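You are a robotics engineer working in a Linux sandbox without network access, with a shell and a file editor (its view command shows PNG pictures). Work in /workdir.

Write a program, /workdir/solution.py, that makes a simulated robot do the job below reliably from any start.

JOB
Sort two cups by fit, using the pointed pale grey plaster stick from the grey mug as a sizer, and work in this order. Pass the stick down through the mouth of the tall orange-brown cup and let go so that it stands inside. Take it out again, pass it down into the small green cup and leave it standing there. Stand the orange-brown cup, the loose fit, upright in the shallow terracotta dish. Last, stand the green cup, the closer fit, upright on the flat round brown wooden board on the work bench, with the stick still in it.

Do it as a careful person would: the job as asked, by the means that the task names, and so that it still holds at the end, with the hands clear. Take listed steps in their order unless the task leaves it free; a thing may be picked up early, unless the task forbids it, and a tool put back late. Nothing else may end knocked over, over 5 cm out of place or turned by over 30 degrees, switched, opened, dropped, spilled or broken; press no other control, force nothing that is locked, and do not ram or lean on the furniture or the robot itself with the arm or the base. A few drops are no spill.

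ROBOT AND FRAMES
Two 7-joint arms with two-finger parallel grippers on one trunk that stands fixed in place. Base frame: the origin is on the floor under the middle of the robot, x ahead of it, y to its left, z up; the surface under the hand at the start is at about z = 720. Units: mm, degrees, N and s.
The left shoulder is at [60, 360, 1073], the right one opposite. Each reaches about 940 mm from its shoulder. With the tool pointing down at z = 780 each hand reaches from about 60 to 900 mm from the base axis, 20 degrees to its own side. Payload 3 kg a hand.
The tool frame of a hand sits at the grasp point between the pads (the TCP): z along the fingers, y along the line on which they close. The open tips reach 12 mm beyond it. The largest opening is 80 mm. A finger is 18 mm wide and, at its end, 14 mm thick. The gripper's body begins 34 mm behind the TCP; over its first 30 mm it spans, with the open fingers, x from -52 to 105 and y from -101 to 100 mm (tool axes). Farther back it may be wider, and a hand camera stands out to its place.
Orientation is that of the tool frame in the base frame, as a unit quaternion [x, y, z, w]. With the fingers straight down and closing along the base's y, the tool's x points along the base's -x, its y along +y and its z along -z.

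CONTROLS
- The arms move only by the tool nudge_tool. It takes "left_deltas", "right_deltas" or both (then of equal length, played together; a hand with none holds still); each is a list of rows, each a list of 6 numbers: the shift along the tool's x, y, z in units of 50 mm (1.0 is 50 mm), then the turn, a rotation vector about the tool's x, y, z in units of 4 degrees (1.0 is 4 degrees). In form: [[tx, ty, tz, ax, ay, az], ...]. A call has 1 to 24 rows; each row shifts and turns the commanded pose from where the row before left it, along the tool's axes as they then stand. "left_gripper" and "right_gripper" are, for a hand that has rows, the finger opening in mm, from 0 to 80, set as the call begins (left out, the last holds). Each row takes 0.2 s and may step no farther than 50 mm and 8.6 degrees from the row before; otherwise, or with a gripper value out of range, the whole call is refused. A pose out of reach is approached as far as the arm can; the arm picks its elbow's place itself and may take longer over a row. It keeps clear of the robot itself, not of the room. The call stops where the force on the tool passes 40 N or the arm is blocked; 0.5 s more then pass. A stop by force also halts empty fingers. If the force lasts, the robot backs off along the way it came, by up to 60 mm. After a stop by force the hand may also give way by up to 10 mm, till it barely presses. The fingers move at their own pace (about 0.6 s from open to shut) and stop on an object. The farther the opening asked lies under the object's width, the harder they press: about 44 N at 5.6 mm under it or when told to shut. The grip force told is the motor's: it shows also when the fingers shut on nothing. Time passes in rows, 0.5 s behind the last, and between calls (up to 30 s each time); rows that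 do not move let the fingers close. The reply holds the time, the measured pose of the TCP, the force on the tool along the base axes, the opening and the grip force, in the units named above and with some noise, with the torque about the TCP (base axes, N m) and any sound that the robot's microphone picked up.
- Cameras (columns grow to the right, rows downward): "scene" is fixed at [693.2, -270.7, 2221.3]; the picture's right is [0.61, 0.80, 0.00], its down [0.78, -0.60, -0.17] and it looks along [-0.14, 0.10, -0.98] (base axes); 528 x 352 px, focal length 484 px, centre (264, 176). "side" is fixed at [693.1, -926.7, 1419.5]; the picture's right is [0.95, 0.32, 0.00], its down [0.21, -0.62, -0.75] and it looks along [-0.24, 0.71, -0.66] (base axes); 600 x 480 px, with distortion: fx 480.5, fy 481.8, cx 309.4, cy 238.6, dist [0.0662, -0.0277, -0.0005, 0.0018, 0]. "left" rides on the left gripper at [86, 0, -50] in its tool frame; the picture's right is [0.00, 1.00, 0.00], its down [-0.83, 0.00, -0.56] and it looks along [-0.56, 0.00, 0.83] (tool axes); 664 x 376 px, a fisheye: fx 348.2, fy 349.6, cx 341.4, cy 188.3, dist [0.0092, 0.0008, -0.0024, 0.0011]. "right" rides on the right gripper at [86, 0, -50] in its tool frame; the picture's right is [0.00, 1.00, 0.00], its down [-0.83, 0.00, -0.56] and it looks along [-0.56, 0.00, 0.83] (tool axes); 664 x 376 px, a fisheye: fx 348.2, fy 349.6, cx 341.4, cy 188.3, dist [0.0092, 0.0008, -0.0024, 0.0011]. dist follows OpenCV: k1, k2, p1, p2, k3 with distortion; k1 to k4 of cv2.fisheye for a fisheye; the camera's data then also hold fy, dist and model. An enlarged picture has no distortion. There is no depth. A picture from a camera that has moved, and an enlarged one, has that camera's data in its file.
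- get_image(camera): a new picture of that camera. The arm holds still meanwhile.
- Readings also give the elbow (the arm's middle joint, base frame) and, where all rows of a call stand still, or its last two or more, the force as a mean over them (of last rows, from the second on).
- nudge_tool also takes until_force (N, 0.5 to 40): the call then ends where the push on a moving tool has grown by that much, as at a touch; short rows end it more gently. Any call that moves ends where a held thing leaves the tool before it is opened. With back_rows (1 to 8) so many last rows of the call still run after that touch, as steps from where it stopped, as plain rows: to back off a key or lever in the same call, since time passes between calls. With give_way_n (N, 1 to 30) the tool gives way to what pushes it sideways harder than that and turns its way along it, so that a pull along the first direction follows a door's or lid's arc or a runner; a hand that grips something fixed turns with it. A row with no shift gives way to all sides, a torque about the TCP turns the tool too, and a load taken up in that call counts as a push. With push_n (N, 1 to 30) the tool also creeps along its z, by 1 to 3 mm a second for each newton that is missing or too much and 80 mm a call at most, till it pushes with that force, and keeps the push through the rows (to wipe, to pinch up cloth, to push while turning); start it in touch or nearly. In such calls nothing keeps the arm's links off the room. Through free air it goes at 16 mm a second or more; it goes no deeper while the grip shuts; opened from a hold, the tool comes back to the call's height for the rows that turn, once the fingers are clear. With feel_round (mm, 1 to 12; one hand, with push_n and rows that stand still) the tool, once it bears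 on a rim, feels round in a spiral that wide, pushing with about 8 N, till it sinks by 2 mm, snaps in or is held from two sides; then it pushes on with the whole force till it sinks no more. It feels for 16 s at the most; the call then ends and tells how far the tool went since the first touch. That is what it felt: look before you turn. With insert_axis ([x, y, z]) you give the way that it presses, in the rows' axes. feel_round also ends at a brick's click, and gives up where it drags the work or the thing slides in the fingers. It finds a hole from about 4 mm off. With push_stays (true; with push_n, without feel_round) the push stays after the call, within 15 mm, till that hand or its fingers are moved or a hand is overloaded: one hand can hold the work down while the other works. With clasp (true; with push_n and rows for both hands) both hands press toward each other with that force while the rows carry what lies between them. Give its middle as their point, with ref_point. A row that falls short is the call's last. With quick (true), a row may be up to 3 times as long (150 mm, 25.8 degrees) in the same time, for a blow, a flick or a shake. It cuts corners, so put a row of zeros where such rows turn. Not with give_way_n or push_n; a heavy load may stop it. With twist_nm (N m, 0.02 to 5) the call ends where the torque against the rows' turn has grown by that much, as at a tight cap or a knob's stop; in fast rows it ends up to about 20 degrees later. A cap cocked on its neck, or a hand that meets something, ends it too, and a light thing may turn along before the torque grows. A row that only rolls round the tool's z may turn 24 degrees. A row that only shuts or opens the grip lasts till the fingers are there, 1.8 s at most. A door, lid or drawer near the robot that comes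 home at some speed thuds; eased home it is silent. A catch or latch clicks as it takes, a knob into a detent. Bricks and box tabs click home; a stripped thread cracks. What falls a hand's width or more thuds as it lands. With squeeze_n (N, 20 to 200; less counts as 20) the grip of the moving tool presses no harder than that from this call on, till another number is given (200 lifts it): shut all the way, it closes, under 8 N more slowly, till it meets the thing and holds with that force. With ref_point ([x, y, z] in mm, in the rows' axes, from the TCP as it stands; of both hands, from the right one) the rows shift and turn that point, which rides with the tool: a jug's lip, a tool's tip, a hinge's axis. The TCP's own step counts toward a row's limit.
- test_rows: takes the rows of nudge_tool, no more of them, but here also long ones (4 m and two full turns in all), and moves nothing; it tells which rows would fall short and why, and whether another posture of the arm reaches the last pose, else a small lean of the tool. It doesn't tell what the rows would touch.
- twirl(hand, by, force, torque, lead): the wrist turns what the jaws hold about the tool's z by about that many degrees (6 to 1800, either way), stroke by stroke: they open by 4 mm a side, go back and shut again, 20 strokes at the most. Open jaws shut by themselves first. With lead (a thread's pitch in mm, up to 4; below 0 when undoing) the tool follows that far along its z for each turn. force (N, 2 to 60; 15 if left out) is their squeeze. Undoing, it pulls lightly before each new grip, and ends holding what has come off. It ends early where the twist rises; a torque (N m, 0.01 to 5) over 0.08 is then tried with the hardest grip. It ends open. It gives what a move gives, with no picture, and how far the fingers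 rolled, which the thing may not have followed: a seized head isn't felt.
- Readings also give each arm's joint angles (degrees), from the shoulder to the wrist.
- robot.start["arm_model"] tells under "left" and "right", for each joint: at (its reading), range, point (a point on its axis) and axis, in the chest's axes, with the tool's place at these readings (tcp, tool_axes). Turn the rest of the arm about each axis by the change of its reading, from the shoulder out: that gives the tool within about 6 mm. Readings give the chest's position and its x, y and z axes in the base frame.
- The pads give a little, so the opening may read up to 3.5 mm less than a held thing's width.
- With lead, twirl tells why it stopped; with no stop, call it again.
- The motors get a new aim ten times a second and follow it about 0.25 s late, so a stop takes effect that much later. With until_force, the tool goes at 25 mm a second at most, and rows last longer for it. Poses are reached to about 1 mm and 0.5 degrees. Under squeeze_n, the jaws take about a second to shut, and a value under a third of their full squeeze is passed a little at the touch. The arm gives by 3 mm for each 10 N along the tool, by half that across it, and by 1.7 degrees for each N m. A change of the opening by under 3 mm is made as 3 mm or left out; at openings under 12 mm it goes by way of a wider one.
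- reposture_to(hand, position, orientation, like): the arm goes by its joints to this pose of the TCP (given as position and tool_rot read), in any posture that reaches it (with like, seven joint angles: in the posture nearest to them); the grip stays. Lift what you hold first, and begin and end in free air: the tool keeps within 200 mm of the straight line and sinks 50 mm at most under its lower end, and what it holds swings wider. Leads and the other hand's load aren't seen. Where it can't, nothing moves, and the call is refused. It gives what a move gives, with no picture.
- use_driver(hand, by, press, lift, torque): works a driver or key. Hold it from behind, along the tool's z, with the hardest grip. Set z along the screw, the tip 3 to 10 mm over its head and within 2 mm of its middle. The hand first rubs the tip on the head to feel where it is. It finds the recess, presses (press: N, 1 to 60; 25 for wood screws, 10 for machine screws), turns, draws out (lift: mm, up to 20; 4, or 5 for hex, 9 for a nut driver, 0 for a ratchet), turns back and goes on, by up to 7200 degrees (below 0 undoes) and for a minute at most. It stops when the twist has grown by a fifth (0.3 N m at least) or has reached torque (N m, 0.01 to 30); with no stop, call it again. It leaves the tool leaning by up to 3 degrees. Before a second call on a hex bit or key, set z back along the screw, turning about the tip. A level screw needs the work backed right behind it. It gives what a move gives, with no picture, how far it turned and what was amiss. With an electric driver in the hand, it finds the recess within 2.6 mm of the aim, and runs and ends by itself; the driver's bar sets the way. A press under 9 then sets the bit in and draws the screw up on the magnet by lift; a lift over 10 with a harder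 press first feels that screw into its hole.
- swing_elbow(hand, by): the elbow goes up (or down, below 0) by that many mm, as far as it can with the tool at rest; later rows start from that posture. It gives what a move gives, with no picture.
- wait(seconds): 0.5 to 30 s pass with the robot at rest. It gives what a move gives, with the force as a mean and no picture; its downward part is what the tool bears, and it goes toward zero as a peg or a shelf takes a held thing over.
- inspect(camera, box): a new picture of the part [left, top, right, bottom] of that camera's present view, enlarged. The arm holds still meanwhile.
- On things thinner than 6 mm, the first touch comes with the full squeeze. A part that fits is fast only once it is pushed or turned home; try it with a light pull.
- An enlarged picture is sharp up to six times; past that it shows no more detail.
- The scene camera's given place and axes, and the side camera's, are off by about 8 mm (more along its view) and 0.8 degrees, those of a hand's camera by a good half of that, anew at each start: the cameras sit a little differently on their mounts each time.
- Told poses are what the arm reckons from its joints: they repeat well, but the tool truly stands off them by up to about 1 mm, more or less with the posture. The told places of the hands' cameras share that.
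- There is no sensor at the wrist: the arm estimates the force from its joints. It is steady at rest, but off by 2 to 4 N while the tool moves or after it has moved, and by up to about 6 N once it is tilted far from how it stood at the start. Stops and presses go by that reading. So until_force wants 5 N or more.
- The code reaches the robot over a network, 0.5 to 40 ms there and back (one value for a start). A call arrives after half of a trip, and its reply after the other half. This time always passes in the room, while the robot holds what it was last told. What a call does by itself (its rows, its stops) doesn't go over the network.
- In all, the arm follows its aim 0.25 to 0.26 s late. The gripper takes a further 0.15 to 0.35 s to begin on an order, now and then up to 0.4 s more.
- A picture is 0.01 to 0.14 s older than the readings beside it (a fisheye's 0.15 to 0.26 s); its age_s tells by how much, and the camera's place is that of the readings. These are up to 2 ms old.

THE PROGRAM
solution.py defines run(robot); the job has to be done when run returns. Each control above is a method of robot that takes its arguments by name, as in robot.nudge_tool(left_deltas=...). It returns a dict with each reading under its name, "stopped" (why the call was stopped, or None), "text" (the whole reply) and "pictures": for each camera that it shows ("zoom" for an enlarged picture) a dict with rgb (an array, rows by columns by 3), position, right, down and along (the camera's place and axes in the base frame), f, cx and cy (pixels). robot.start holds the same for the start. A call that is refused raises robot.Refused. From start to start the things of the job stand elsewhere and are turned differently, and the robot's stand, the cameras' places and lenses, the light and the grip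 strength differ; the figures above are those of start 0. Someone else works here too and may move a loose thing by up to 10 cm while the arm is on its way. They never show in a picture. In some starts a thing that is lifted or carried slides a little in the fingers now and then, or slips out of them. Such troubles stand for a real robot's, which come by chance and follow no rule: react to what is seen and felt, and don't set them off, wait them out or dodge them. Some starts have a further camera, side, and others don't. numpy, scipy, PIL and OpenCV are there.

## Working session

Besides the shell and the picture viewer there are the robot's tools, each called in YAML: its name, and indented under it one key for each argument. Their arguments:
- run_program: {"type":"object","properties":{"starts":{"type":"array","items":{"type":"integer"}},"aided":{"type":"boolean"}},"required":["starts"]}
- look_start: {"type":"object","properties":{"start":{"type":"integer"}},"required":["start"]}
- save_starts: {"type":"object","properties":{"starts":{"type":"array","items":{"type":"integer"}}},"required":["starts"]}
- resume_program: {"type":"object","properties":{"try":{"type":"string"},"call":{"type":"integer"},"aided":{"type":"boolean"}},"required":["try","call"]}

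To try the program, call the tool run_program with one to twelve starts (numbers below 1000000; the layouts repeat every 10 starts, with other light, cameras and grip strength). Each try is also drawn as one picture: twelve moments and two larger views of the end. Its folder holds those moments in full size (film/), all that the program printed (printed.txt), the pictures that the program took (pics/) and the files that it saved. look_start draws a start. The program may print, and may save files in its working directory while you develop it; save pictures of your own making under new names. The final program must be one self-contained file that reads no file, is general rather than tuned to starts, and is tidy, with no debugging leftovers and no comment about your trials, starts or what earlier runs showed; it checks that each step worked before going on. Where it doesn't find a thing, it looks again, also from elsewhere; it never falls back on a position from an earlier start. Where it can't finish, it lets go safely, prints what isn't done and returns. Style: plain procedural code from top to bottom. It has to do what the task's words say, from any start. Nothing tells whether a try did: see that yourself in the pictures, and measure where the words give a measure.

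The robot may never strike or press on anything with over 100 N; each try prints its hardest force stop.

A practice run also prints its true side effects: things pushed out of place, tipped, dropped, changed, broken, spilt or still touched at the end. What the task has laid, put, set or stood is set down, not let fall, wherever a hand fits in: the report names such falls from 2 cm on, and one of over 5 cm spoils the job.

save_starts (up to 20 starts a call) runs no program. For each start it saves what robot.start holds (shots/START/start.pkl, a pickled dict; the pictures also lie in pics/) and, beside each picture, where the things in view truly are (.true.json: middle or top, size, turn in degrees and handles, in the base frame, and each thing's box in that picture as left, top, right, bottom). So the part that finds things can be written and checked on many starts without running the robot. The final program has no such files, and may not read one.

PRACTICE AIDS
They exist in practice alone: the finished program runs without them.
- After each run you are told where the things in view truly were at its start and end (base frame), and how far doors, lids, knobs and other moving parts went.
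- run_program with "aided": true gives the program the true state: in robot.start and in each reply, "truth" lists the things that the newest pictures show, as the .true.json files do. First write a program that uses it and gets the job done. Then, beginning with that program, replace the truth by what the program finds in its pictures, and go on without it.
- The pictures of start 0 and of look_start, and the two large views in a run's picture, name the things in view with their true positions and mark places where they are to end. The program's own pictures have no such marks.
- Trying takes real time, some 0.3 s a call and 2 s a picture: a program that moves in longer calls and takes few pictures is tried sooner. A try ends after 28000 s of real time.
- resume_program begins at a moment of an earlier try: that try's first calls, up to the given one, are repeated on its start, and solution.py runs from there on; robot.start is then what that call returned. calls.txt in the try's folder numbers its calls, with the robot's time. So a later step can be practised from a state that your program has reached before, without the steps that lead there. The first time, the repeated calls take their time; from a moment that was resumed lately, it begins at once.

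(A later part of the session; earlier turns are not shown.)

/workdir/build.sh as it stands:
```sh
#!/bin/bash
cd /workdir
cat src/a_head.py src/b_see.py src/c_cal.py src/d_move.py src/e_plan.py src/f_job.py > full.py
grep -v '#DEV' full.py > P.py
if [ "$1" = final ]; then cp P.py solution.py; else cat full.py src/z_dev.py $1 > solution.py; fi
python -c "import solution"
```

```bash
cd /workdir; ./build.sh; cat dev.py; cat runs/016_start22/dev.txt; ls runs
```

```text
import pickle,numpy as np,cv2,itertools
import P
def hidden_of(last,h):
    from scipy.spatial.transform import Rotation as R
    A=R.from_quat(last[h+'_tool_rot']).as_matrix(); p=np.array(last[h+'_position'])
    return [np.array(list(itertools.product(*b.T)))@A.T+p for b in P.hand_boxes(last[h+'_gripper_width'])[:6]]
def draw(im,view,name,place,col=(0,255,255),k=1):
    for pts,w in P.outlines(name,np.array(place)[None],view['eye'],12):
        uv=P.project(view,pts[0])
        for q,ww in zip(uv,w[0]):
            if ww>0 and abs(q).max()<5000: cv2.circle(im,tuple(int(v) for v in (q+.5)*k),1,col,-1)
def sheet(ims,C,out='view/a.png'):
    ims=list(ims)
    while len(ims)%C: ims.append(ims[0]*0)
    cv2.imwrite(out,np.vstack([np.hstack(ims[i:i+C]) for i in range(0,len(ims),C)]))
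np.set_printoptions(suppress=True,linewidth=200)
NM={'plaster stopper':'stick','brown bisque cup':'brown cup','green cup':'green cup','terracotta dish':'dish','round bat':'board','grey mug':'mug'}
def crop(pic,view,name,place,size=260,label='',span=None,others=()):
    place=np.array(place,float)
    c=P.project(view,place[:3]+place[3:]*P.height(name)*0.65)
    if span is None: span=2.6*max(P.radius(name),28 if place[5]>0.7 else 45)*348/np.linalg.norm(view['eye']-place[:3]-place[3:]*P.height(name)*0.65)
    k=size/span; M=np.array([[k,0,size/2-k*c[0]],[0,k,size/2-k*c[1]]])
    im=cv2.warpAffine(pic['rgb'][:,:,::-1],M,(size,size),flags=cv2.INTER_CUBIC)
    for nm,pl,col in [(name,place,(0,255,255))]+[(a,b,(255,0,255)) for a,b in others]:
      for pts,w in P.outlines(nm,np.array(pl,float)[None],view['eye'],7):
        for q,ww in zip(P.project(view,pts[0]),w[0]):
            if ww>0: cv2.circle(im,tuple(int(round(v)) for v in M@np.r_[q,1]),0,col,-1)
    cv2.putText(im,label,(3,14),0,0.45,(255,255,255),1)
    return im
def load14():
    import glob
    cal=pickle.load(open('cal14.pkl','rb')); D={}
    for f in sorted(glob.glob('runs/014_*/log.pkl')):
        L,T=pickle.load(open(f,'rb')); n=f.split('start')[1][:2]
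        for e in L: e['v']=P.view_of(e['pic'],*cal[n,e['hand']])
        if n=='23': T['brown bisque cup']=np.array([526,-200,769.])
        D[n]=(L,T)
    return D
cal 864 [-0.6 -1.6 -4.2 -0.1  0.2  0.1] 0.23
cal 733 [ 0.8  1.9  3.5 -0.6  0.5 -0. ] 0.27
56s c44 hunt #0 board [607.2 240.2 720. ]  0.58 err [ 0.2 -0.8  0.5] 
56s c44 hunt #1 dish [ 631.3 -579.4  720. ]  0.62 err [-0.7 -1.4  0. ] 
56s c44 hunt #2 brown cup [ 571.8 -296.5  720. ]  0.67 err [-0.2 -0.5  0. ] 
56s c44 hunt #3 green cup [642.  -17.5 720. ]  0.61 err [ 0.  -0.5  0. ] 
56s c44 hunt #4 stick [ 631.3 -102.   720. ]  0.64 err [ 1.3 -2.  -6. ] 
56s c44 mug #5 mug [ 630.1 -100.   720. ]  0.43 err [0.1 0.  0. ] 
73s c51 locate #6 stick [ 629.1 -100.6  726. ]  0.71 err [-0.9 -0.6  0. ] 
73s c53 plan stick brown cup right (89, 0, 0, 0, 38, 0) [ 629.1 -100.6  815.    84.5    0. ]
81s c58 confirm #7 stick [629.9 -99.9 726. ]  0.67 err [-0.1  0.1  0. ] 
87s c62 take stick True (89, 0, 0, 0, 38, 0) [629.9 -99.9 815.   84.5   0. ] right [630.2 -99.4 815.7  84.4  -0.2] w 39.0 0.0 F [2.3, -0.5, 1.6] 
88s c63 shut stick 25.7 right [630.3 -99.6 815.5  84.4  -0.2] w 25.7 24.9 F [2.4, -0.4, 1.8] 
95s c68 confirm #8 brown cup [ 571.8 -296.4  720. ]  0.65 err [-0.2 -0.4  0. ] 
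104s c72 lower stick [ 571.8 -296.4  816.    82.1    0. ] right [ 572.5 -296.   816.7   82.1   -0.1] w 25.7 25.4 F [0.3, -0.9, 2.5] ow 10 (right hand): the force on the tool changed by as much as was as
116s c84 locate #9 stick [ 572.3 -298.1  727. ]  0.61 err [ 0.3 -0.1  0. ] 
116s c86 plan stick green cup right (89, 0, 0, 0, 29, 1) [ 572.3 -298.1  816.   -68.1    0. ]
125s c91 confirm #10 brown cup [ 571.7 -296.4  720. ]  0.63 err [-0.3 -0.4  0. ] 
125s c91 confirm #11 stick [ 571.8 -299.8  727. ]  0.44 err [-0.2 -1.8  0. ] 
130s c95 take stick True (89, 0, 0, 0, 29, 1) [ 571.6 -296.7  816.   -68.1    0. ] right [ 572.3 -296.7  816.6  -67.8    0.1] w 30.8 0.0 F [2.9, 0.6, 3.5] 
132s c96 shut stick 25.7 right [ 572.4 -296.8  816.5  -67.8    0.1] w 25.7 24.8 F [3.0, 0.5, 3.5] 
140s c101 confirm #12 green cup [641.9 -17.7 720. ]  0.66 err [-0.1 -0.7  0. ] 
149s c105 lower stick [641.9 -17.7 815.  -74.5   0. ] right [641.8 -18.4 816.7 -74.6   0.2] w 25.7 25.5 F [1.6, -0.1, 3.2] ow 10 (right hand): the force on the tool changed by as much as was as
162s c117 locate #13 stick [641.3 -20.7 726. ]  0.66 err [ 0.3 -0.7 -1. ] 
172s c123 locate #14 brown cup [ 571.9 -296.7  720. ]  0.68 err [-0.1 -0.7  0. ] 
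172s c125 plan brown cup dish right (90, -36, 0, 0, 28, 0.0) [ 607.5 -301.7  810.    82.     0. ]
179s c130 confirm #15 brown cup [ 572.1 -296.6  720. ]  0.65 err [ 0.1 -0.6  0. ] 
185s c134 take brown cup True (90, -36, 0, 0, 28, 0.0) [ 607.8 -301.6  810.    82.     0. ] right [ 607.6 -301.4  809.8   81.8    0.2] w 27.7 0.0 F [1.1, -0.7, 1.5] 
187s c135 shut brown cup 5.5 right [ 606.9 -301.6  809.9   81.8    0.1] w 5.5 28.8 F [0.2, -0.4, 1.9] 
193s c140 confirm #16 dish [ 631.7 -578.5  720. ]  0.54 err [-0.3 -0.5  0. ] 
200s c144 lower brown cup [ 667.5 -582.3  817.    84.     0. ] right [ 668.  -581.9  817.7   84.1    0.2] w 5.5 28.6 F [2.0, -1.2, 0.9] ow 12 (right hand): the force on the tool changed by as much as was as
213s c156 locate #17 brown cup [ 634.  -578.1  727. ]  0.54 err [-0.  -0.1  0. ] 
223s c163 locate #18 green cup [641.6 -17.3 720. ]  0.54 err [-0.4 -0.3  0. ] 
223s c165 plan green cup board right (48, 0, 3, -63, 68, 0) [639.7 -15.5 769.4 135.5 -63. ]
231s c170 confirm #19 green cup [641.9 -16.9 720. ]  0.49 err [-0.1  0.1  0. ] 
238s c174 take green cup True (48, 0, 3, -63, 68, 0) [640.  -15.  769.4 135.5 -63. ] right [639.5 -15.  768.8 135.6 -63.1] w 68.2 0.0 F [2.1, -0.8, 2.3] 
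240s c175 shut green cup 48.8 right [639.3 -15.3 768.7 135.6 -63.1] w 48.8 28.2 F [1.5, -0.2, 1.7] 
246s c180 confirm #20 board [605.6 240.7 720. ]  0.42 err [-1.4 -0.3  0.5] 
251s c184 lower green cup [603.  241.3 778.4 167.6 -63. ] right [603.7 241.1 777.7 167.6 -63.2] w 48.8 28.0 F [2.4, -0.7, 2.2] ow 12 (right hand): the force on the tool changed by as much as was as
266s c198 locate #21 green cup [605.4 240.3 729. ]  0.46 err [-0.6 -0.7  0. ] 
273s c206 locate #22 stick [605.7 237.1 735.8] lean 10@82 0.69 err [-0.9  0.  -1.2] tilt 10
002_start1
003_start1
004_start11
005_start11
006_start11
007_start11
008_start11
009_start1
010_start11
011_start11
012_start11
013_start11
014_start20
014_start21
014_start22
014_start23
014_start24
014_start25
014_start26
014_start27
014_start28
014_start29
015_start22
016_start20
016_start22
```

run_program:
  starts: [21,23,24,25,26,27,28,29]
  aided: true

```text
start 21: the program ran to its end; ended at 272 s after 208 calls; force stops 0; side effects: none; picture: runs/017_start21/film.png
truly, at the start (base frame, mm): plaster stopper middle [580.0, -50.0, 782.0], turned -90.0 degrees; brown bisque cup middle [513.0, -188.0, 769.0], turned -178.0 degrees; green cup middle [596.0, 62.0, 751.0], turned -171.0 degrees; terracotta dish middle [557.0, -526.0, 740.0], turned -126.0 degrees; round bat middle [657.0, 201.0, 724.0], turned -89.0 degrees; water pail middle [829.0, 358.0, 907.0], turned -90.0 degrees; wooden modeling stick middle [745.0, -440.0, 724.0], turned -85.0 degrees; rubber kidney rib middle [779.0, -282.0, 723.0], turned -110.0 degrees; banding wheel head middle [880.0, -470.0, 796.0], turned to -0.0 degrees (shut 0.0, open 360.0); grey mug middle [599.0, -50.0, 749.0], turned 0.0 degrees; throwing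 sponge middle [780.0, -40.0, 732.0]
truly, at the end (base frame, mm): plaster stopper middle [656.0, 193.0, 792.0], turned -66.0 degrees; brown bisque cup middle [559.0, -526.0, 776.0], turned -171.0 degrees; green cup middle [657.0, 200.0, 760.0], turned -157.0 degrees; terracotta dish middle [557.0, -526.0, 740.0], turned -126.0 degrees; round bat middle [657.0, 201.0, 724.0], turned -89.0 degrees
truly, parts that move: banding wheel head turns from 0 (shut) to 360 (open) degrees: -0 at the start, -0 to -0 on the way, -0 at the end; wheel speed knob turns from 0 (shut) to 200 (open) degrees: 0 at the start, 0 to 0 on the way, 0 at the end; wheel direction switch turns from 14 (shut) to -14 (open) degrees: 14 at the start, 14 to 14 on the way, 14 at the end; wheel power switch turns from 14 (shut) to -14 (open) degrees: 14 at the start, 14 to 14 on the way, 14 at the end; mister trigger turns from 0 (shut) to 20 (open) degrees: -0 at the start, -0 to -0 on the way, -0 at the end
265s c204 locate #22 stick [657.8 198.2 735.5] lean 7@-110 0.66 err [-0.5 -1.3 -0.9] tilt 6

start 23: the program ran to its end; ended at 358 s after 293 calls; force stops 0; side effects: none; picture: runs/017_start23/film.png
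truly, at the start (base frame, mm): plaster stopper middle [580.0, -50.0, 782.0], turned -90.0 degrees; brown bisque cup middle [592.0, -197.0, 769.0], turned -83.0 degrees; green cup middle [480.0, 46.0, 751.0], turned 80.0 degrees; terracotta dish middle [562.0, -465.0, 740.0], turned 155.0 degrees; round bat middle [635.0, 306.0, 724.0], turned 83.0 degrees; grey mug middle [599.0, -50.0, 749.0], turned 0.0 degrees; water pail middle [829.0, 358.0, 907.0], turned -90.0 degrees; rubber kidney rib middle [779.0, -282.0, 723.0], turned -110.0 degrees; wooden rib middle [773.0, -149.0, 723.0], turned -78.0 degrees; wooden modeling stick middle [745.0, -440.0, 724.0], turned -85.0 degrees; throwing sponge middle [780.0, -40.0, 732.0]
truly, at the end (base frame, mm): plaster stopper middle [634.0, 308.0, 791.0], turned -27.0 degrees; brown bisque cup middle [562.0, -467.0, 776.0], turned -82.0 degrees; green cup middle [633.0, 305.0, 760.0], turned 103.0 degrees; terracotta dish middle [562.0, -465.0, 740.0], turned 155.0 degrees; round bat middle [635.0, 306.0, 724.0], turned 83.0 degrees
truly, parts that move: wheel speed knob turns from 0 (shut) to 200 (open) degrees: 0 at the start, 0 to 0 on the way, 0 at the end; wheel direction switch turns from 14 (shut) to -14 (open) degrees: 14 at the start, 14 to 14 on the way, 14 at the end; wheel power switch turns from 14 (shut) to -14 (open) degrees: 14 at the start, 14 to 14 on the way, 14 at the end; banding wheel head turns from 0 (shut) to 360 (open) degrees: -0 at the start, -0 to -0 on the way, -0 at the end; mister trigger turns from 0 (shut) to 20 (open) degrees: -0 at the start, -0 to -0 on the way, -0 at the end
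352s c289 locate #29 stick [633.3 289.2 736.3] lean 18@89 0.66 err [-0.3 -1.2 -1.5] tilt 16

start 24: the program ran to its end; ended at 1027 s after 876 calls; force stops 0; side effects: none; picture: runs/017_start24/film.png
truly, at the start (base frame, mm): plaster stopper middle [630.0, -50.0, 782.0], turned -90.0 degrees; brown bisque cup middle [576.0, -262.0, 769.0], turned 127.0 degrees; green cup middle [666.0, 32.0, 751.0], turned -10.0 degrees; terracotta dish middle [635.0, -521.0, 740.0], turned -33.0 degrees; round bat middle [648.0, 338.0, 724.0], turned 48.0 degrees; grey mug middle [649.0, -50.0, 749.0], turned 0.0 degrees
truly, at the end (base frame, mm): plaster stopper middle [663.0, 30.0, 783.0], turned -88.0 degrees; brown bisque cup middle [637.0, -522.0, 776.0], turned 130.0 degrees; green cup middle [666.0, 32.0, 751.0], turned -10.0 degrees; terracotta dish middle [635.0, -521.0, 740.0], turned -33.0 degrees; round bat middle [666.0, 326.0, 724.0], turned 51.0 degrees
truly, parts that move: wheel speed knob turns from 0 (shut) to 200 (open) degrees: 0 at the start, 0 to 0 on the way, 0 at the end; wheel direction switch turns from 14 (shut) to -14 (open) degrees: 14 at the start, 14 to 14 on the way, 14 at the end; wheel power switch turns from 14 (shut) to -14 (open) degrees: 14 at the start, 14 to 14 on the way, 14 at the end; banding wheel head turns from 0 (shut) to 360 (open) degrees: -0 at the start, -0 to -0 on the way, -0 at the end; mister trigger turns from 0 (shut) to 20 (open) degrees: -0 at the start, -0 to -0 on the way, -0 at the end
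1021s c872 locate #81 stick [661.7  29.1 726. ]  0.61 err [-1.3 -0.9 -1. ]

start 25: the program ran to its end; ended at 271 s after 207 calls; force stops 0; side effects: none; picture: runs/017_start25/film.png
truly, at the start (base frame, mm): plaster stopper middle [580.0, -50.0, 782.0], turned -90.0 degrees; brown bisque cup middle [561.0, -291.0, 769.0], turned 41.0 degrees; green cup middle [500.0, -26.0, 751.0], turned -94.0 degrees; terracotta dish middle [579.0, -472.0, 740.0], turned 97.0 degrees; round bat middle [679.0, 167.0, 724.0], turned 120.0 degrees; grey mug middle [599.0, -50.0, 749.0], turned 0.0 degrees
truly, at the end (base frame, mm): plaster stopper middle [674.0, 170.0, 792.0], turned -89.0 degrees; brown bisque cup middle [580.0, -472.0, 776.0], turned 36.0 degrees; green cup middle [679.0, 165.0, 760.0], turned -100.0 degrees; terracotta dish middle [579.0, -472.0, 740.0], turned 97.0 degrees; round bat middle [679.0, 167.0, 724.0], turned 120.0 degrees
truly, parts that move: wheel speed knob turns from 0 (shut) to 200 (open) degrees: 0 at the start, 0 to 0 on the way, 0 at the end; wheel direction switch turns from 14 (shut) to -14 (open) degrees: 14 at the start, 14 to 14 on the way, 14 at the end; wheel power switch turns from 14 (shut) to -14 (open) degrees: 14 at the start, 14 to 14 on the way, 14 at the end; banding wheel head turns from 0 (shut) to 360 (open) degrees: -0 at the start, -0 to -0 on the way, -0 at the end; mister trigger turns from 0 (shut) to 20 (open) degrees: -0 at the start, -0 to -0 on the way, -0 at the end
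265s c203 locate #22 stick [677.2 162.8 735.6] lean 8@117 0.64 err [-0.3 -0.5 -0.9] tilt 8

start 26: the program ran to its end; ended at 265 s after 215 calls; force stops 0; side effects: none; picture: runs/017_start26/film.png
truly, at the start (base frame, mm): plaster stopper middle [580.0, -50.0, 782.0], turned -90.0 degrees; brown bisque cup middle [624.0, -203.0, 769.0], turned -77.0 degrees; green cup middle [699.0, -4.0, 751.0], turned 140.0 degrees; terracotta dish middle [601.0, -487.0, 740.0], turned -3.0 degrees; round bat middle [612.0, 304.0, 724.0], turned -30.0 degrees; grey mug middle [599.0, -50.0, 749.0], turned 0.0 degrees
truly, at the end (base frame, mm): plaster stopper middle [607.0, 307.0, 792.0], turned -70.0 degrees; brown bisque cup middle [600.0, -489.0, 776.0], turned -76.0 degrees; green cup middle [611.0, 302.0, 760.0], turned 162.0 degrees; terracotta dish middle [601.0, -487.0, 740.0], turned -3.0 degrees; round bat middle [612.0, 304.0, 724.0], turned -30.0 degrees
truly, parts that move: wheel speed knob turns from 0 (shut) to 200 (open) degrees: 0 at the start, 0 to 0 on the way, 0 at the end; wheel direction switch turns from 14 (shut) to -14 (open) degrees: 14 at the start, 14 to 14 on the way, 14 at the end; wheel power switch turns from 14 (shut) to -14 (open) degrees: 14 at the start, 14 to 14 on the way, 14 at the end; banding wheel head turns from 0 (shut) to 360 (open) degrees: -0 at the start, -0 to -0 on the way, -0 at the end; mister trigger turns from 0 (shut) to 20 (open) degrees: -0 at the start, -0 to -0 on the way, -0 at the end
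255s c210 locate #22 stick [606.4 308.3 735. ]  0.68 err [-0.6  1.3 -1. ] tilt 9

start 27: the program ran to its end; ended at 270 s after 210 calls; force stops 0; side effects: none; picture: runs/017_start27/film.png
truly, at the start (base frame, mm): plaster stopper middle [580.0, 0.0, 782.0], turned -90.0 degrees; brown bisque cup middle [505.0, -209.0, 769.0], turned -31.0 degrees; green cup middle [612.0, 132.0, 751.0], turned -48.0 degrees; terracotta dish middle [554.0, -420.0, 740.0], turned -42.0 degrees; round bat middle [624.0, 337.0, 724.0], turned 74.0 degrees; grey mug middle [599.0, 0.0, 749.0], turned 0.0 degrees; water pail middle [829.0, 408.0, 907.0], turned -90.0 degrees; wooden modeling stick middle [745.0, -390.0, 724.0], turned -85.0 degrees; rubber kidney rib middle [779.0, -232.0, 723.0], turned -110.0 degrees
truly, at the end (base frame, mm): plaster stopper middle [629.0, 332.0, 792.0], turned -79.0 degrees; brown bisque cup middle [553.0, -421.0, 776.0], turned -26.0 degrees; green cup middle [625.0, 337.0, 760.0], turned -28.0 degrees; terracotta dish middle [554.0, -420.0, 740.0], turned -42.0 degrees; round bat middle [624.0, 337.0, 724.0], turned 74.0 degrees
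truly, parts that move: wheel speed knob turns from 0 (shut) to 200 (open) degrees: 0 at the start, 0 to 0 on the way, 0 at the end; wheel direction switch turns from 14 (shut) to -14 (open) degrees: 14 at the start, 14 to 14 on the way, 14 at the end; wheel power switch turns from 14 (shut) to -14 (open) degrees: 14 at the start, 14 to 14 on the way, 14 at the end; banding wheel head turns from 0 (shut) to 360 (open) degrees: -0 at the start, -0 to -0 on the way, -0 at the end; mister trigger turns from 0 (shut) to 20 (open) degrees: -0 at the start, -0 to -0 on the way, -0 at the end
265s c206 locate #22 stick [625.9 337.1 735.5] lean 6@-57 0.70 err [ 0.3 -0.2 -0.9] tilt 7

start 28: the program ran to its end; ended at 149 s after 116 calls; force stops 0; side effects: none; picture: runs/017_start28/film.png
truly, at the start (base frame, mm): plaster stopper middle [580.0, -50.0, 782.0], turned -90.0 degrees; brown bisque cup middle [640.0, -188.0, 769.0], turned 57.0 degrees; green cup middle [688.0, 85.0, 751.0], turned 108.0 degrees; terracotta dish middle [572.0, -425.0, 740.0], turned 8.0 degrees; round bat middle [576.0, 473.0, 724.0], turned -1.0 degrees; water pail middle [829.0, 358.0, 907.0], turned -90.0 degrees; grey mug middle [599.0, -50.0, 749.0], turned 0.0 degrees; rubber kidney rib middle [779.0, -282.0, 723.0], turned -110.0 degrees; wooden rib middle [773.0, -149.0, 723.0], turned -78.0 degrees
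truly, at the end (base frame, mm): plaster stopper middle [647.0, -176.0, 782.0], turned -92.0 degrees; brown bisque cup middle [640.0, -188.0, 769.0], turned 57.0 degrees; green cup middle [688.0, 85.0, 751.0], turned 108.0 degrees; terracotta dish middle [572.0, -425.0, 740.0], turned 8.0 degrees; round bat middle [576.0, 473.0, 724.0], turned -1.0 degrees
truly, parts that move: wheel speed knob turns from 0 (shut) to 200 (open) degrees: 0 at the start, 0 to 0 on the way, 0 at the end; wheel direction switch turns from 14 (shut) to -14 (open) degrees: 14 at the start, 14 to 14 on the way, 14 at the end; wheel power switch turns from 14 (shut) to -14 (open) degrees: 14 at the start, 14 to 14 on the way, 14 at the end; banding wheel head turns from 0 (shut) to 360 (open) degrees: -0 at the start, -0 to -0 on the way, -0 at the end; mister trigger turns from 0 (shut) to 20 (open) degrees: -0 at the start, -0 to -0 on the way, -0 at the end
there is no way to take the stick to the green cup

start 29: the program ran to its end; ended at 144 s after 116 calls; force stops 0; side effects: none; picture: runs/017_start29/film.png
truly, at the start (base frame, mm): plaster stopper middle [630.0, -50.0, 782.0], turned -90.0 degrees; brown bisque cup middle [568.0, -162.0, 769.0], turned 133.0 degrees; green cup middle [558.0, 42.0, 751.0], turned 61.0 degrees; terracotta dish middle [604.0, -347.0, 740.0], turned -167.0 degrees; round bat middle [708.0, 380.0, 724.0], turned -75.0 degrees; wooden modeling stick middle [795.0, -440.0, 724.0], turned -85.0 degrees; rubber kidney rib middle [829.0, -282.0, 723.0], turned -110.0 degrees; grey mug middle [649.0, -50.0, 749.0], turned 0.0 degrees; wooden rib middle [823.0, -149.0, 723.0], turned -78.0 degrees; banding wheel head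 middle [930.0, -470.0, 796.0], turned to -0.0 degrees (shut 0.0, open 360.0); water pail middle [879.0, 358.0, 907.0], turned -90.0 degrees
truly, at the end (base frame, mm): plaster stopper middle [582.0, -159.0, 782.0], turned -90.0 degrees; brown bisque cup middle [568.0, -162.0, 769.0], turned 133.0 degrees; green cup middle [558.0, 42.0, 751.0], turned 61.0 degrees; terracotta dish middle [604.0, -347.0, 740.0], turned -167.0 degrees; round bat middle [708.0, 380.0, 724.0], turned -75.0 degrees
truly, parts that move: banding wheel head turns from 0 (shut) to 360 (open) degrees: -0 at the start, -0 to -0 on the way, -0 at the end; wheel speed knob turns from 0 (shut) to 200 (open) degrees: 0 at the start, 0 to 0 on the way, 0 at the end; wheel direction switch turns from 14 (shut) to -14 (open) degrees: 14 at the start, 14 to 14 on the way, 14 at the end; wheel power switch turns from 14 (shut) to -14 (open) degrees: 14 at the start, 14 to 14 on the way, 14 at the end
there is no way to take the stick to the green cup
```

```bash
cd /workdir; cat runs/017_start28/dev.txt | tail -n +9; cat runs/017_start29/dev.txt | tail -n +9; tail -n +9 runs/017_start24/dev.txt | head -50
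```

```text
74s c51 locate #6 stick [580.  -49.9 726. ]  0.65 err [0.  0.1 0. ] 
74s c53 plan stick brown cup right (89, 0, 0, 0, 38, 0) [580.  -49.9 815.   75.8   0. ]
81s c58 confirm #7 stick [580.3 -49.1 726. ]  0.56 err [0.3 0.9 0. ] 
86s c62 take stick True (89, 0, 0, 0, 38, 0) [580.3 -49.1 815.   75.8   0. ] right [580.1 -49.5 814.4  75.9   0.1] w 38.5 0.0 F [-2.3, -0.2, 0.5] 
88s c63 shut stick 26.3 right [580.  -49.5 814.4  75.9   0.1] w 26.3 29.1 F [-2.7, -0.3, 0.6] 
93s c68 confirm #8 brown cup [ 640.7 -188.3  720. ]  0.67 err [ 0.7 -0.3  0. ] 
102s c72 lower stick [ 640.7 -188.3  816.    76.5    0. ] right [ 641.6 -188.3  815.3   76.4   -0. ] w 26.3 28.8 F [-3.4, -0.3, 0.3] ow 12 (right hand): the force on the tool changed by as much as was as
115s c84 locate #9 stick [ 641.4 -188.6  727. ]  0.44 err [0.4 1.4 0. ] 
115s c86 plan stick green cup right (89, 0, 0, 0, 29, 1) [ 641.4 -188.6  816.   -13.6    0. ]
121s c91 confirm #10 brown cup [ 640.4 -187.5  720. ]  0.61 err [0.4 0.5 0. ] 
121s c91 confirm #11 stick [ 641.  -188.9  727. ]  0.48 err [-0.   1.1  0. ] 
126s c95 take stick True (89, 0, 0, 0, 29, 1) [ 640.4 -187.7  816.   -13.6    0. ] right [ 640.5 -187.8  815.6  -13.4    0.1] w 30.7 0.1 F [-2.9, -1.5, 0.4] 
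128s c96 shut stick 26.3 right [ 640.6 -187.8  815.6  -13.4    0.1] w 26.3 29.2 F [-2.9, -1.6, 0.3] 
129s c98 carry failed right [ 639.6 -187.6  871.1  -13.4    0.2] w 0.0 22.8 F [-1.8, -0.8, -0.2] stopped in row 4 (right hand): the held thing left the tool; the comma
142s c110 locate #12 stick [ 643.1 -187.8  728. ] lean 14@64 0.67 err [2.  0.6 0.3] tilt 16
142s c110 plan stick green cup right None
146s c112 plan stick green cup left None
146s c112 plan stick mug right None
146s c112 plan stick mug left None
there is no way to take the stick to the green cup
68s c51 locate #6 stick [628.3 -51.  726. ]  0.69 err [-1.7 -1.   0. ] 
68s c53 plan stick brown cup right (89, 0, 0, 0, 38, 0) [628.3 -51.  815.   73.5   0. ]
75s c58 confirm #7 stick [629. -50. 726.]  0.66 err [-1. -0.  0.] 
80s c62 take stick True (89, 0, 0, 0, 38, 0) [629.  -50.  815.   73.5   0. ] right [629.  -50.8 815.5  73.6  -0.2] w 37.9 0.0 F [0.7, 1.9, 1.6] 
82s c63 shut stick 25.3 right [629.  -50.9 815.4  73.6  -0.2] w 25.3 30.6 F [0.5, 1.8, 1.3] 
87s c68 confirm #8 brown cup [ 566.6 -162.6  720. ]  0.65 err [-1.4 -0.6  0. ] 
96s c72 lower stick [ 566.6 -162.6  816.    66.3    0. ] right [ 567.  -162.8  816.5   66.    -0.3] w 25.3 31.2 F [-0.7, 1.5, 2.7] ow 11 (right hand): the force on the tool changed by as much as was as
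109s c84 locate #9 stick [ 569.4 -149.5  727.6] lean 9@-103 0.55 err [-0.5  5.2 -0. ] 
109s c86 plan stick green cup right (89, 0, 0, 0, 29, 1) [ 566.3 -162.6  815.6   76.9    8.7]
116s c91 neighbour 0.31 #10 mug [677.6  -6.6 720. ]  0.27 err [47.6 43.4  0. ] 
116s c91 confirm #11 brown cup [ 566.6 -162.8  720. ]  0.67 err [-1.4 -0.8  0. ] 
116s c91 confirm tipped #12 stick [ 569.4 -149.5  727.6] lean 9@-103 0.64 err [-0.5  5.2 -0. ] 
121s c95 take stick True (89, 0, 0, 0, 29, 1) [ 566.  -165.6  815.1   76.9    8.7] right [ 566.  -165.3  814.7   76.6    8.7] w 29.4 0.0 F [0.5, 1.7, 1.9] 
122s c96 shut stick 26.4 right [ 566.  -165.2  814.6   76.6    8.7] w 26.4 31.8 F [0.4, 1.8, 1.9] 
124s c98 carry failed right [ 565.4 -165.2  894.6   76.7    8.7] w 0.0 21.8 F [0.9, 1.2, 0.1] stopped in row 6 (right hand): the held thing left the tool; the comma
136s c110 locate #13 stick [ 561.7 -162.8  728.3] lean 19@14 0.65 err [-3.   0.5 -0.6] tilt 16
136s c110 plan stick green cup right None
141s c112 plan stick green cup left None
141s c112 plan stick mug right None
141s c112 plan stick mug left None
there is no way to take the stick to the green cup
74s c51 locate #6 stick [629.  -49.5 726. ]  0.68 err [-1.   0.5  0. ] 
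74s c53 plan stick brown cup right (89, 0, 0, 0, 38, 0) [629.  -49.5 815.   73.6   0. ]
81s c58 confirm #7 stick [629.5 -48.6 726. ]  0.68 err [-0.5  1.4  0. ] 
86s c62 take stick True (89, 0, 0, 0, 38, 0) [629.5 -48.6 815.   73.6   0. ] right [629.6 -48.2 814.9  73.9  -0.3] w 38.0 0.0 F [-3.5, 2.7, 1.1] 
88s c63 shut stick 25.9 right [629.6 -48.2 814.7  73.9  -0.3] w 25.9 31.8 F [-3.5, 2.5, 0.9] 
94s c68 confirm #8 brown cup [ 575.3 -261.5  720. ]  0.66 err [-0.7  0.5  0. ] 
103s c72 lower stick [ 575.3 -261.5  816.    70.8    0. ] right [ 575.7 -260.9  815.7   70.9   -0.2] w 25.7 31.9 F [-2.6, 1.6, 1.4] ow 13 (right hand): the force on the tool changed by as much as was as
116s c84 locate #9 stick [ 574.5 -262.8  727. ]  0.63 err [-0.5  1.2  0. ] 
116s c86 plan stick green cup right (89, 0, 0, 0, 29, 1) [ 574.5 -262.8  816.    70.7    0. ]
124s c91 confirm #10 brown cup [ 575.1 -261.5  720. ]  0.66 err [-0.9  0.5  0. ] 
124s c91 confirm #11 stick [ 574.5 -261.7  727. ]  0.52 err [-0.5  2.3  0. ] 
129s c95 take stick True (89, 0, 0, 0, 29, 1) [ 575.1 -261.5  816.    70.7    0. ] right [ 575.7 -261.1  815.8   70.7    0.3] w 30.7 0.0 F [-2.5, 1.0, 2.8] 
131s c96 shut stick 25.7 right [ 575.7 -261.1  815.7   70.7    0.3] w 25.7 32.2 F [-2.3, 0.9, 2.6] 
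138s c101 confirm #12 green cup [665.1  32.7 720. ]  0.62 err [-0.9  0.7  0. ] 
147s c105 lower stick [665.1  32.7 815.   77.9   0. ] right [665.   33.2 818.   78.    0. ] w 24.9 32.0 F [-2.3, 1.4, 0.9] ow 10 (right hand): the force on the tool changed by as much as was as
159s c117 locate #13 stick [662.5  30.7 726. ]  0.66 err [-0.5  0.7 -1. ] 
168s c123 locate #14 brown cup [ 575.6 -261.7  720. ]  0.68 err [-0.4  0.3  0. ] 
168s c125 plan brown cup dish right (90, -36, 0, 0, 28, 0.0) [ 609.6 -273.5  810.    70.8    0. ]
174s c130 confirm #15 brown cup [ 575.1 -261.5  720. ]  0.65 err [-0.9  0.5  0. ] 
179s c134 take brown cup True (90, -36, 0, 0, 28, 0.0) [ 609.1 -273.3  810.    70.8    0. ] right [ 609.  -273.3  810.7   70.9   -0.1] w 26.9 0.0 F [-2.6, 1.0, 0.6] 
181s c135 shut brown cup 7.0 right [ 608.8 -273.3  811.    70.9   -0.1] w 7.0 31.9 F [-2.9, 1.4, 0.6] 
187s c140 confirm #16 dish [ 634.4 -520.4  720. ]  0.58 err [-0.6  0.6  0. ] 
194s c144 lower brown cup [ 669.1 -530.1  817.    74.4    0. ] right [ 669.8 -530.7  818.5   74.6   -0.3] w 7.0 31.7 F [-2.4, 1.1, 0.8] ow 11 (right hand): the force on the tool changed by as much as was as
207s c156 locate #17 brown cup [ 636.  -520.7  727. ]  0.55 err [-1.   1.3  0. ] 
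218s c164 locate #18 green cup [665.3  32.5 720. ]  0.56 err [-0.7  0.5  0. ] 
218s c172 plan green cup board left (48, 0, 3, -63, 68, 0) [ 663.9   34.8  769.4 -238.4  -63. ]
231s c178 confirm #19 green cup [665.   32.4 720. ]  0.51 err [-1.   0.4  0. ] 
237s c182 take green cup False (48, 0, 3, -63, 68, 0) [ 663.6   34.7  769.4 -238.4  -63. ] left [ 653.7   52.3  781.2 -238.4  -63. ] w 68.0 0.1 F [2.1, -3.2, 1.1] stopped in row 5 (left hand): the arm was blocked (forearm on somethin
251s c192 locate #20 green cup [665.9  32.5 720. ]  0.49 err [-0.1  0.5  0. ] 
258s c197 locate #21 stick [661.9  29.1 726. ]  0.61 err [-1.1 -0.9 -1. ] 
258s c205 plan green cup board left (48, 0, 3, -63, 68, 0) [ 664.5   34.8  769.4 -238.4  -63. ]
270s c211 confirm #22 green cup [664.7  32.5 720. ]  0.52 err [-1.3  0.5  0. ] 
276s c215 take green cup False (48, 0, 3, -63, 68, 0) [ 663.3   34.7  769.4 -238.4  -63. ] left [ 655.3   54.7  786.4 -238.3  -63.1] w 68.0 0.0 F [1.4, -3.1, 0.7] stopped in row 5 (left hand): the arm was blocked (forearm on somethin
290s c225 locate #23 green cup [665.9  32.6 720. ]  0.49 err [-0.1  0.6  0. ] 
297s c231 locate #24 stick [662.6  30.2 726. ]  0.61 err [-0.4  0.2 -1. ] 
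297s c239 plan green cup board left (48, 0, 3, -63, 68, 0) [ 664.5   34.8  769.4 -238.4  -63. ]
310s c245 confirm #25 green cup [664.9  32.3 720. ]  0.52 err [-1.1  0.3  0. ] 
316s c249 take green cup False (48, 0, 3, -63, 68, 0) [ 663.5   34.6  769.4 -238.4  -63. ] left [ 651.7   54.9  782.4 -238.3  -63.2] w 68.0 0.1 F [1.4, -3.4, 0.4] stopped in row 4 (left hand): the arm was blocked; the commanded pose 
329s c259 locate #26 green cup [665.8  32.5 720. ]  0.49 err [-0.2  0.5  0. ] 
336s c264 locate #27 stick [662.3  29.4 726. ]  0.62 err [-0.7 -0.6 -1. ] 
336s c272 plan green cup board left (48, 0, 3, -63, 68, 0) [ 664.4   34.8  769.4 -238.4  -63. ]
347s c278 confirm #28 green cup [664.8  32.5 720. ]  0.51 err [-1.2  0.5  0. ] 
352s c282 take green cup False (48, 0, 3, -63, 68, 0) [ 663.4   34.7  769.4 -238.4  -63. ] left [ 651.9   53.3  780.8 -238.4  -62.9] w 68.0 0.1 F [0.7, -3.4, 0.4] stopped in row 5 (left hand): the arm was blocked; the commanded pose 
365s c292 locate #29 green cup [665.8  32.4 720. ]  0.49 err [-0.2  0.4  0. ] 
372s c298 locate #30 stick [662.   29.7 726. ]  0.61 err [-1.  -0.3 -1. ] 
372s c306 plan green cup board left (48, 0, 3, -63, 68, 0) [ 664.4   34.7  769.4 -238.4  -63. ]
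384s c312 confirm #31 green cup [664.9  32.5 720. ]  0.51 err [-1.1  0.5  0. ] 
390s c316 take green cup False (48, 0, 3, -63, 68, 0) [ 663.5   34.8  769.4 -238.4  -63. ] left [ 652.    52.8  780.8 -238.4  -62.9] w 68.0 0.1 F [3.0, -3.0, 0.4] stopped in row 5 (left hand): the arm was blocked; the commanded pose 
403s c326 locate #32 green cup [665.8  32.5 720. ]  0.49 err [-0.2  0.5  0. ] 
409s c331 locate #33 stick [661.9  30.5 726. ]  0.60 err [-1.1  0.5 -1. ] 
```

```bash
cd /workdir; tail -n +9 runs/017_start23/dev.txt | cut -c1-190; grep -h "locate.*stick" runs/017_start2[1567]/dev.txt
```

```text
68s c51 locate #6 stick [579.3 -51.3 726. ]  0.68 err [-0.7 -1.3  0. ] 
68s c53 plan stick brown cup right (89, 0, 0, 0, 38, 0) [579.3 -51.3 815.   75.7   0. ]
76s c58 confirm #7 stick [579.9 -49.9 726. ]  0.63 err [-0.1  0.1  0. ] 
81s c62 take stick True (89, 0, 0, 0, 38, 0) [579.9 -49.9 815.   75.7   0. ] right [579.7 -49.6 815.7  75.5   0. ] w 38.0 0.0 F [1.3, -0.6, -0.7] 
83s c63 shut stick 25.6 right [579.7 -49.5 815.5  75.5   0. ] w 25.6 29.7 F [1.4, -0.7, -1.1] 
88s c68 confirm #8 brown cup [ 591.5 -197.9  720. ]  0.64 err [-0.5 -0.9  0. ] 
97s c72 lower stick [ 591.5 -197.9  816.    77.     0. ] right [ 591.6 -197.9  816.4   77.1    0.2] w 25.4 29.5 F [0.8, 1.4, -0.6] row 9 (right hand): the force on the tool changed by as muc
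109s c84 locate #9 stick [ 591.5 -198.4  727. ]  0.66 err [-0.5 -0.4  0. ] 
109s c86 plan stick green cup right (89, 0, 0, 0, 29, 1) [ 591.5 -198.4  816.   -13.1    0. ]
115s c91 confirm #10 brown cup [ 591.7 -197.4  720. ]  0.64 err [-0.3 -0.4  0. ] 
115s c91 confirm #11 stick [ 591.8 -198.8  727. ]  0.59 err [-0.2 -0.8  0. ] 
120s c95 take stick True (89, 0, 0, 0, 29, 1) [ 591.7 -197.7  816.   -13.1    0. ] right [ 591.3 -197.8  816.   -13.     0.1] w 30.4 0.0 F [3.4, -0.6, 0.0] 
122s c96 shut stick 25.7 right [ 592.  -198.   815.9  -13.4   -0. ] w 25.7 28.8 F [3.1, 0.5, 0.3] 
128s c99 carry failed right [477.9  45.2 925.6 -15.7  -0. ] w 10.4 12.3 F [2.5, -1.5, -1.8] 
139s c110 locate #12 stick [478.6  44.6 726. ]  0.68 err [-0.4 -0.4 -1. ] 
139s c112 plan stick green cup right (89, 0, 0, 0, 38, 0) [478.6  44.6 815.   59.    0. ]
146s c117 confirm #13 stick [479.   45.6 726. ]  0.62 err [-0.   0.6 -1. ] 
151s c121 take stick True (89, 0, 0, 0, 38, 0) [479.   45.6 815.   59.    0. ] right [479.8  45.6 814.9  58.9  -0.4] w 38.3 0.2 F [1.3, -1.4, 1.0] 
153s c122 shut stick 26.3 right [479.8  45.  815.2  58.9  -0.3] w 26.3 29.6 F [0.4, -0.2, -1.0] 
154s c124 carry failed right [479.2  45.3 863.5  58.9  -0.4] w 6.1 0.1 F [2.1, 0.4, 0.4] stopped in row 4 (right hand): the held thing left the tool; the comma
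167s c136 locate #14 stick [475.8  45.5 726.7] lean 10@-21 0.65 err [-0.2 -0.  -1.1] tilt 7
167s c138 plan stick green cup right (89, 0, 0, 0, 38, 0) [490.2  39.9 814.4 158.7  10. ]
173s c143 confirm tipped #15 stick [475.8  45.5 726.7] lean 10@-21 0.53 err [-0.2 -0.  -1.1] tilt 7
178s c147 take stick True (89, 0, 0, 0, 38, 0) [490.2  39.9 814.4 158.7  10. ] right [489.6  40.  815.  158.6  10. ] w 38.2 0.1 F [0.6, 0.6, -1.2] 
179s c148 shut stick 25.9 right [490.   39.  815.2 158.6  10. ] w 25.9 29.7 F [2.9, 0.2, -1.4] 
183s c153 confirm #16 green cup [480.3  44.9 720. ]  0.59 err [ 0.3 -1.1  0. ] 
190s c157 lower stick [480.3  44.9 815.  164.    0. ] right [480.1  44.7 816.9 164.    0.3] w 25.4 27.8 F [1.9, 0.0, 0.7] row 9 (right hand): the force on the tool changed by as much as was 
203s c169 locate #17 stick [481.8  43.4 726. ]  0.67 err [-1.2 -0.6 -1. ] 
211s c175 locate #18 brown cup [ 591.8 -197.4  720. ]  0.67 err [-0.2 -0.4  0. ] 
211s c177 plan brown cup dish right (90, -36, 0, 0, 28, 0.0) [ 593.1 -233.4  810.     2.     0. ]
218s c182 confirm #19 brown cup [ 591.8 -197.2  720. ]  0.63 err [-0.2 -0.2  0. ] 
223s c186 take brown cup True (90, -36, 0, 0, 28, 0.0) [ 593.1 -233.2  810.     2.     0. ] right [ 593.2 -233.2  809.3    1.8    0.1] w 27.4 0.1 F [3.1, -1.3, -0.9] 
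225s c187 shut brown cup 6.8 right [ 592.9 -233.5  810.5    1.8   -0. ] w 6.8 29.8 F [2.0, -2.2, 1.4] 
231s c192 confirm #20 dish [ 561.5 -465.1  720. ]  0.56 err [-0.5 -0.1  0. ] 
238s c196 lower brown cup [ 563.4 -501.1  817.     3.1    0. ] right [ 563.6 -501.5  817.1    3.     0. ] w 6.8 29.5 F [0.9, -0.9, 0.6] ow 11 (right hand): the force on the tool changed by a
250s c208 locate #21 brown cup [ 561.7 -466.7  727. ]  0.51 err [-0.3  0.3  0. ] 
262s c216 locate #22 green cup [479.5  45.8 720. ]  0.54 err [-0.5 -0.2  0. ] 
262s c218 plan green cup board left (48, 0, 3, -63, 68, 0) [ 476.9   45.4  769.4 -171.8  -63. ]
270s c223 confirm #23 green cup [479.6  45.6 720. ]  0.49 err [-0.4 -0.4  0. ] 
276s c227 take green cup True (48, 0, 3, -63, 68, 0) [ 477.    45.2  769.4 -171.8  -63. ] left [ 476.4   45.7  769.7 -171.7  -63.1] w 67.9 0.1 F [-1.6, 0.5, 0.2] 
278s c228 shut green cup 47.9 left [ 476.9   45.7  768.8 -171.7  -63.1] w 47.9 30.3 F [-2.1, 0.7, -0.1] 
282s c231 carry failed left [ 557.5  177.4  798.7 -171.   -63. ] w 29.5 30.1 F [-1.1, -0.6, 0.4] stopped in row 9 (left hand): the held thing left the tool; the comman
297s c243 locate #24 green cup [538.2 150.1 720. ]  0.55 err [-0.8  0.1  0. ] 
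303s c249 locate #25 stick [540.5 135.8 727.2] lean 17@90 0.66 err [ 0.5 -1.7 -1.2] tilt 16
303s c251 plan green cup board left (48, 0, 3, -63, 68, 0) [ 535.6  149.8  769.4 -173.7  -63. ]
314s c257 confirm #26 green cup [538.7 149.7 720. ]  0.50 err [-0.3 -0.3  0. ] 
320s c261 take green cup True (48, 0, 3, -63, 68, 0) [ 536.   149.4  769.4 -173.7  -63. ] left [ 537.   149.7  770.6 -173.2  -63. ] w 68.6 0.1 F [-2.0, 1.2, 0.6] 
322s c262 shut green cup 49.0 left [ 537.1  149.6  769.7 -173.3  -63. ] w 49.0 30.5 F [-2.1, 1.6, 0.8] 
327s c267 confirm #27 board [633.3 304.6 720. ]  0.56 err [-1.7 -1.4  0.5] 
332s c271 lower green cup [ 630.7  304.2  778.4 -170.5  -63. ] left [ 630.5  304.4  778.8 -170.2  -62.9] w 49.0 30.7 F [-1.6, 1.9, 0.5] row 11 (left hand): the force on the tool changed by a
346s c283 locate #28 green cup [631.7 304.4 729. ]  0.54 err [-1.3 -0.6  0. ] 
352s c289 locate #29 stick [633.3 289.2 736.3] lean 18@89 0.66 err [-0.3 -1.2 -1.5] tilt 16
71s c51 locate #6 stick [580.3 -49.9 726. ]  0.65 err [0.3 0.1 0. ] 
112s c84 locate #9 stick [ 514.8 -189.1  727. ]  0.60 err [0.8 0.9 0. ] 
154s c117 locate #13 stick [598.5  59.9 726. ]  0.66 err [ 1.5 -0.1 -1. ] 
265s c204 locate #22 stick [657.8 198.2 735.5] lean 7@-110 0.66 err [-0.5 -1.3 -0.9] tilt 6
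70s c51 locate #6 stick [579.4 -50.9 726. ]  0.68 err [-0.6 -0.9  0. ] 
114s c84 locate #9 stick [ 563.1 -293.5  727. ]  0.64 err [ 0.1 -0.5  0. ] 
156s c117 locate #13 stick [501.  -28.9 726. ]  0.67 err [ 1.  -0.9 -1. ] 
265s c203 locate #22 stick [677.2 162.8 735.6] lean 8@117 0.64 err [-0.3 -0.5 -0.9] tilt 8
70s c51 locate #6 stick [579.9 -50.6 726. ]  0.64 err [-0.1 -0.6  0. ] 
111s c84 locate #9 stick [ 625.1 -203.9  727. ]  0.54 err [0.1 0.1 0. ] 
150s c117 locate #13 stick [700.6  -5.5 726. ]  0.66 err [ 0.6  0.5 -1. ] 
255s c210 locate #22 stick [606.4 308.3 735. ]  0.68 err [-0.6  1.3 -1. ] tilt 9
71s c51 locate #6 stick [579.2  -0.4 726. ]  0.66 err [-0.8 -0.4  0. ] 
114s c84 locate #9 stick [ 505.7 -208.6  727. ]  0.62 err [-0.3  0.4  0. ] 
155s c117 locate #13 stick [611.9 131.9 726. ]  0.68 err [-0.1  0.9 -1. ] 
265s c206 locate #22 stick [625.9 337.1 735.5] lean 6@-57 0.70 err [ 0.3 -0.2 -0.9] tilt 7
```

```bash
cd /workdir; ls runs/017_start24 runs/017_start24/film; sed -n 172,186p runs/017_start24/calls.txt | cut -c1-420; python - <<'E'
import pickle,pprint
s=pickle.load(open('shots/4/start.pkl','rb'))
print(s.keys()); pprint.pprint(s['arm_model'],width=200,compact=True)
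E
```

```text
runs/017_start24:
calls.txt
dev.txt
film
film.png
log.pkl
pics
printed.txt
solution.py

runs/017_start24/film:
00_0s.png
01_34s.png
02_78s.png
03_118s.png
04_166s.png
05_230s.png
06_360s.png
07_495s.png
08_647s.png
09_761s.png
10_890s.png
11_1027s.png
172 219.6 s test_rows
173 225.7 s nudge_tool
174 226.6 s nudge_tool
175 228.5 s nudge_tool
176 230.1 s nudge_tool
177 231.1 s wait
178 231.1 s get_image
179 232.9 s nudge_tool
180 234.4 s nudge_tool
181 235.2 s nudge_tool
182 236.6 s nudge_tool
183 238.0 s nudge_tool
184 239.3 s nudge_tool
185 240.4 s nudge_tool
186 241.6 s nudge_tool
dict_keys(['stopped', 'text', 'time_s', 'left_position', 'left_tool_rot', 'left_contact_force', 'left_torque', 'left_gripper_width', 'left_grip_force', 'left_joint angles', 'left_elbow', 'right_position', 'right_tool_rot', 'right_contact_force', 'right_torque', 'right_gripper_width', 'right_grip_force', 'right_joint angles', 'right_elbow', 'chest position', 'chest axes', 'pictures', 'arm_model'])
{'left': {'at': [10.3, 11.76, 5.01, 108.8, -1.24, 59.38, 15.85],
          'axis': [[0.0, 0.0, -1.0], [0.1788, 0.9839, 0.0], [-0.2006, 0.0365, -0.979], [0.2623, 0.9648, -0.0178], [-0.8289, 0.2347, 0.5078], [0.2729, 0.962, 0.0007], [-0.002, -0.0002, 1.0]],
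          'point': [[60.0, 360.0, 0.0], [60.0, 360.0, 0.0], [123.4, 348.5, 309.4], [201.3, 327.0, 292.6], [560.3, 227.1, 168.7], [560.3, 227.1, 168.7], [645.2, 203.1, 61.8]],
          'range': [[-164.0, 164.0], [-99.0, 99.0], [-164.0, 164.0], [6.0, 174.0], [-164.0, 164.0], [-33.0, 179.0], [-209.0, 119.0]],
          'slides': [False, False, False, False, False, False, False],
          'tcp': [645.4, 203.1, -38.2],
          'tool_axes': [[-1.0, -0.0002, -0.002], [-0.0002, 1.0, 0.0002], [0.002, 0.0002, -1.0]]},
 'right': {'at': [0.57, -28.08, 3.49, 150.9, 2.0, 57.01, 2.56],
           'axis': [[0.0, 0.0, 1.0], [-0.0099, 1.0, 0.0], [-0.4707, -0.0047, 0.8823], [-0.0636, 0.9976, -0.0286], [0.8392, 0.0379, -0.5425], [-0.0446, 0.999, 0.0007], [0.0023, 0.0008, -1.0]],
           'point': [[60.0, -360.0, 0.0], [60.0, -360.0, 0.0], [-88.7, -361.5, 278.8], [-16.1, -355.7, 317.6], [350.7, -336.4, 178.5], [350.7, -336.4, 178.5], [438.8, -332.3, 71.7]],
           'range': [[-164.0, 164.0], [-99.0, 99.0], [-164.0, 164.0], [6.0, 174.0], [-164.0, 164.0], [-33.0, 179.0], [-209.0, 119.0]],
           'slides': [False, False, False, False, False, False, False],
           'tcp': [439.1, -332.2, -28.3],
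           'tool_axes': [[-1.0, 0.0001, -0.0023], [0.0001, 1.0, 0.0008], [0.0023, 0.0008, -1.0]]}}
```

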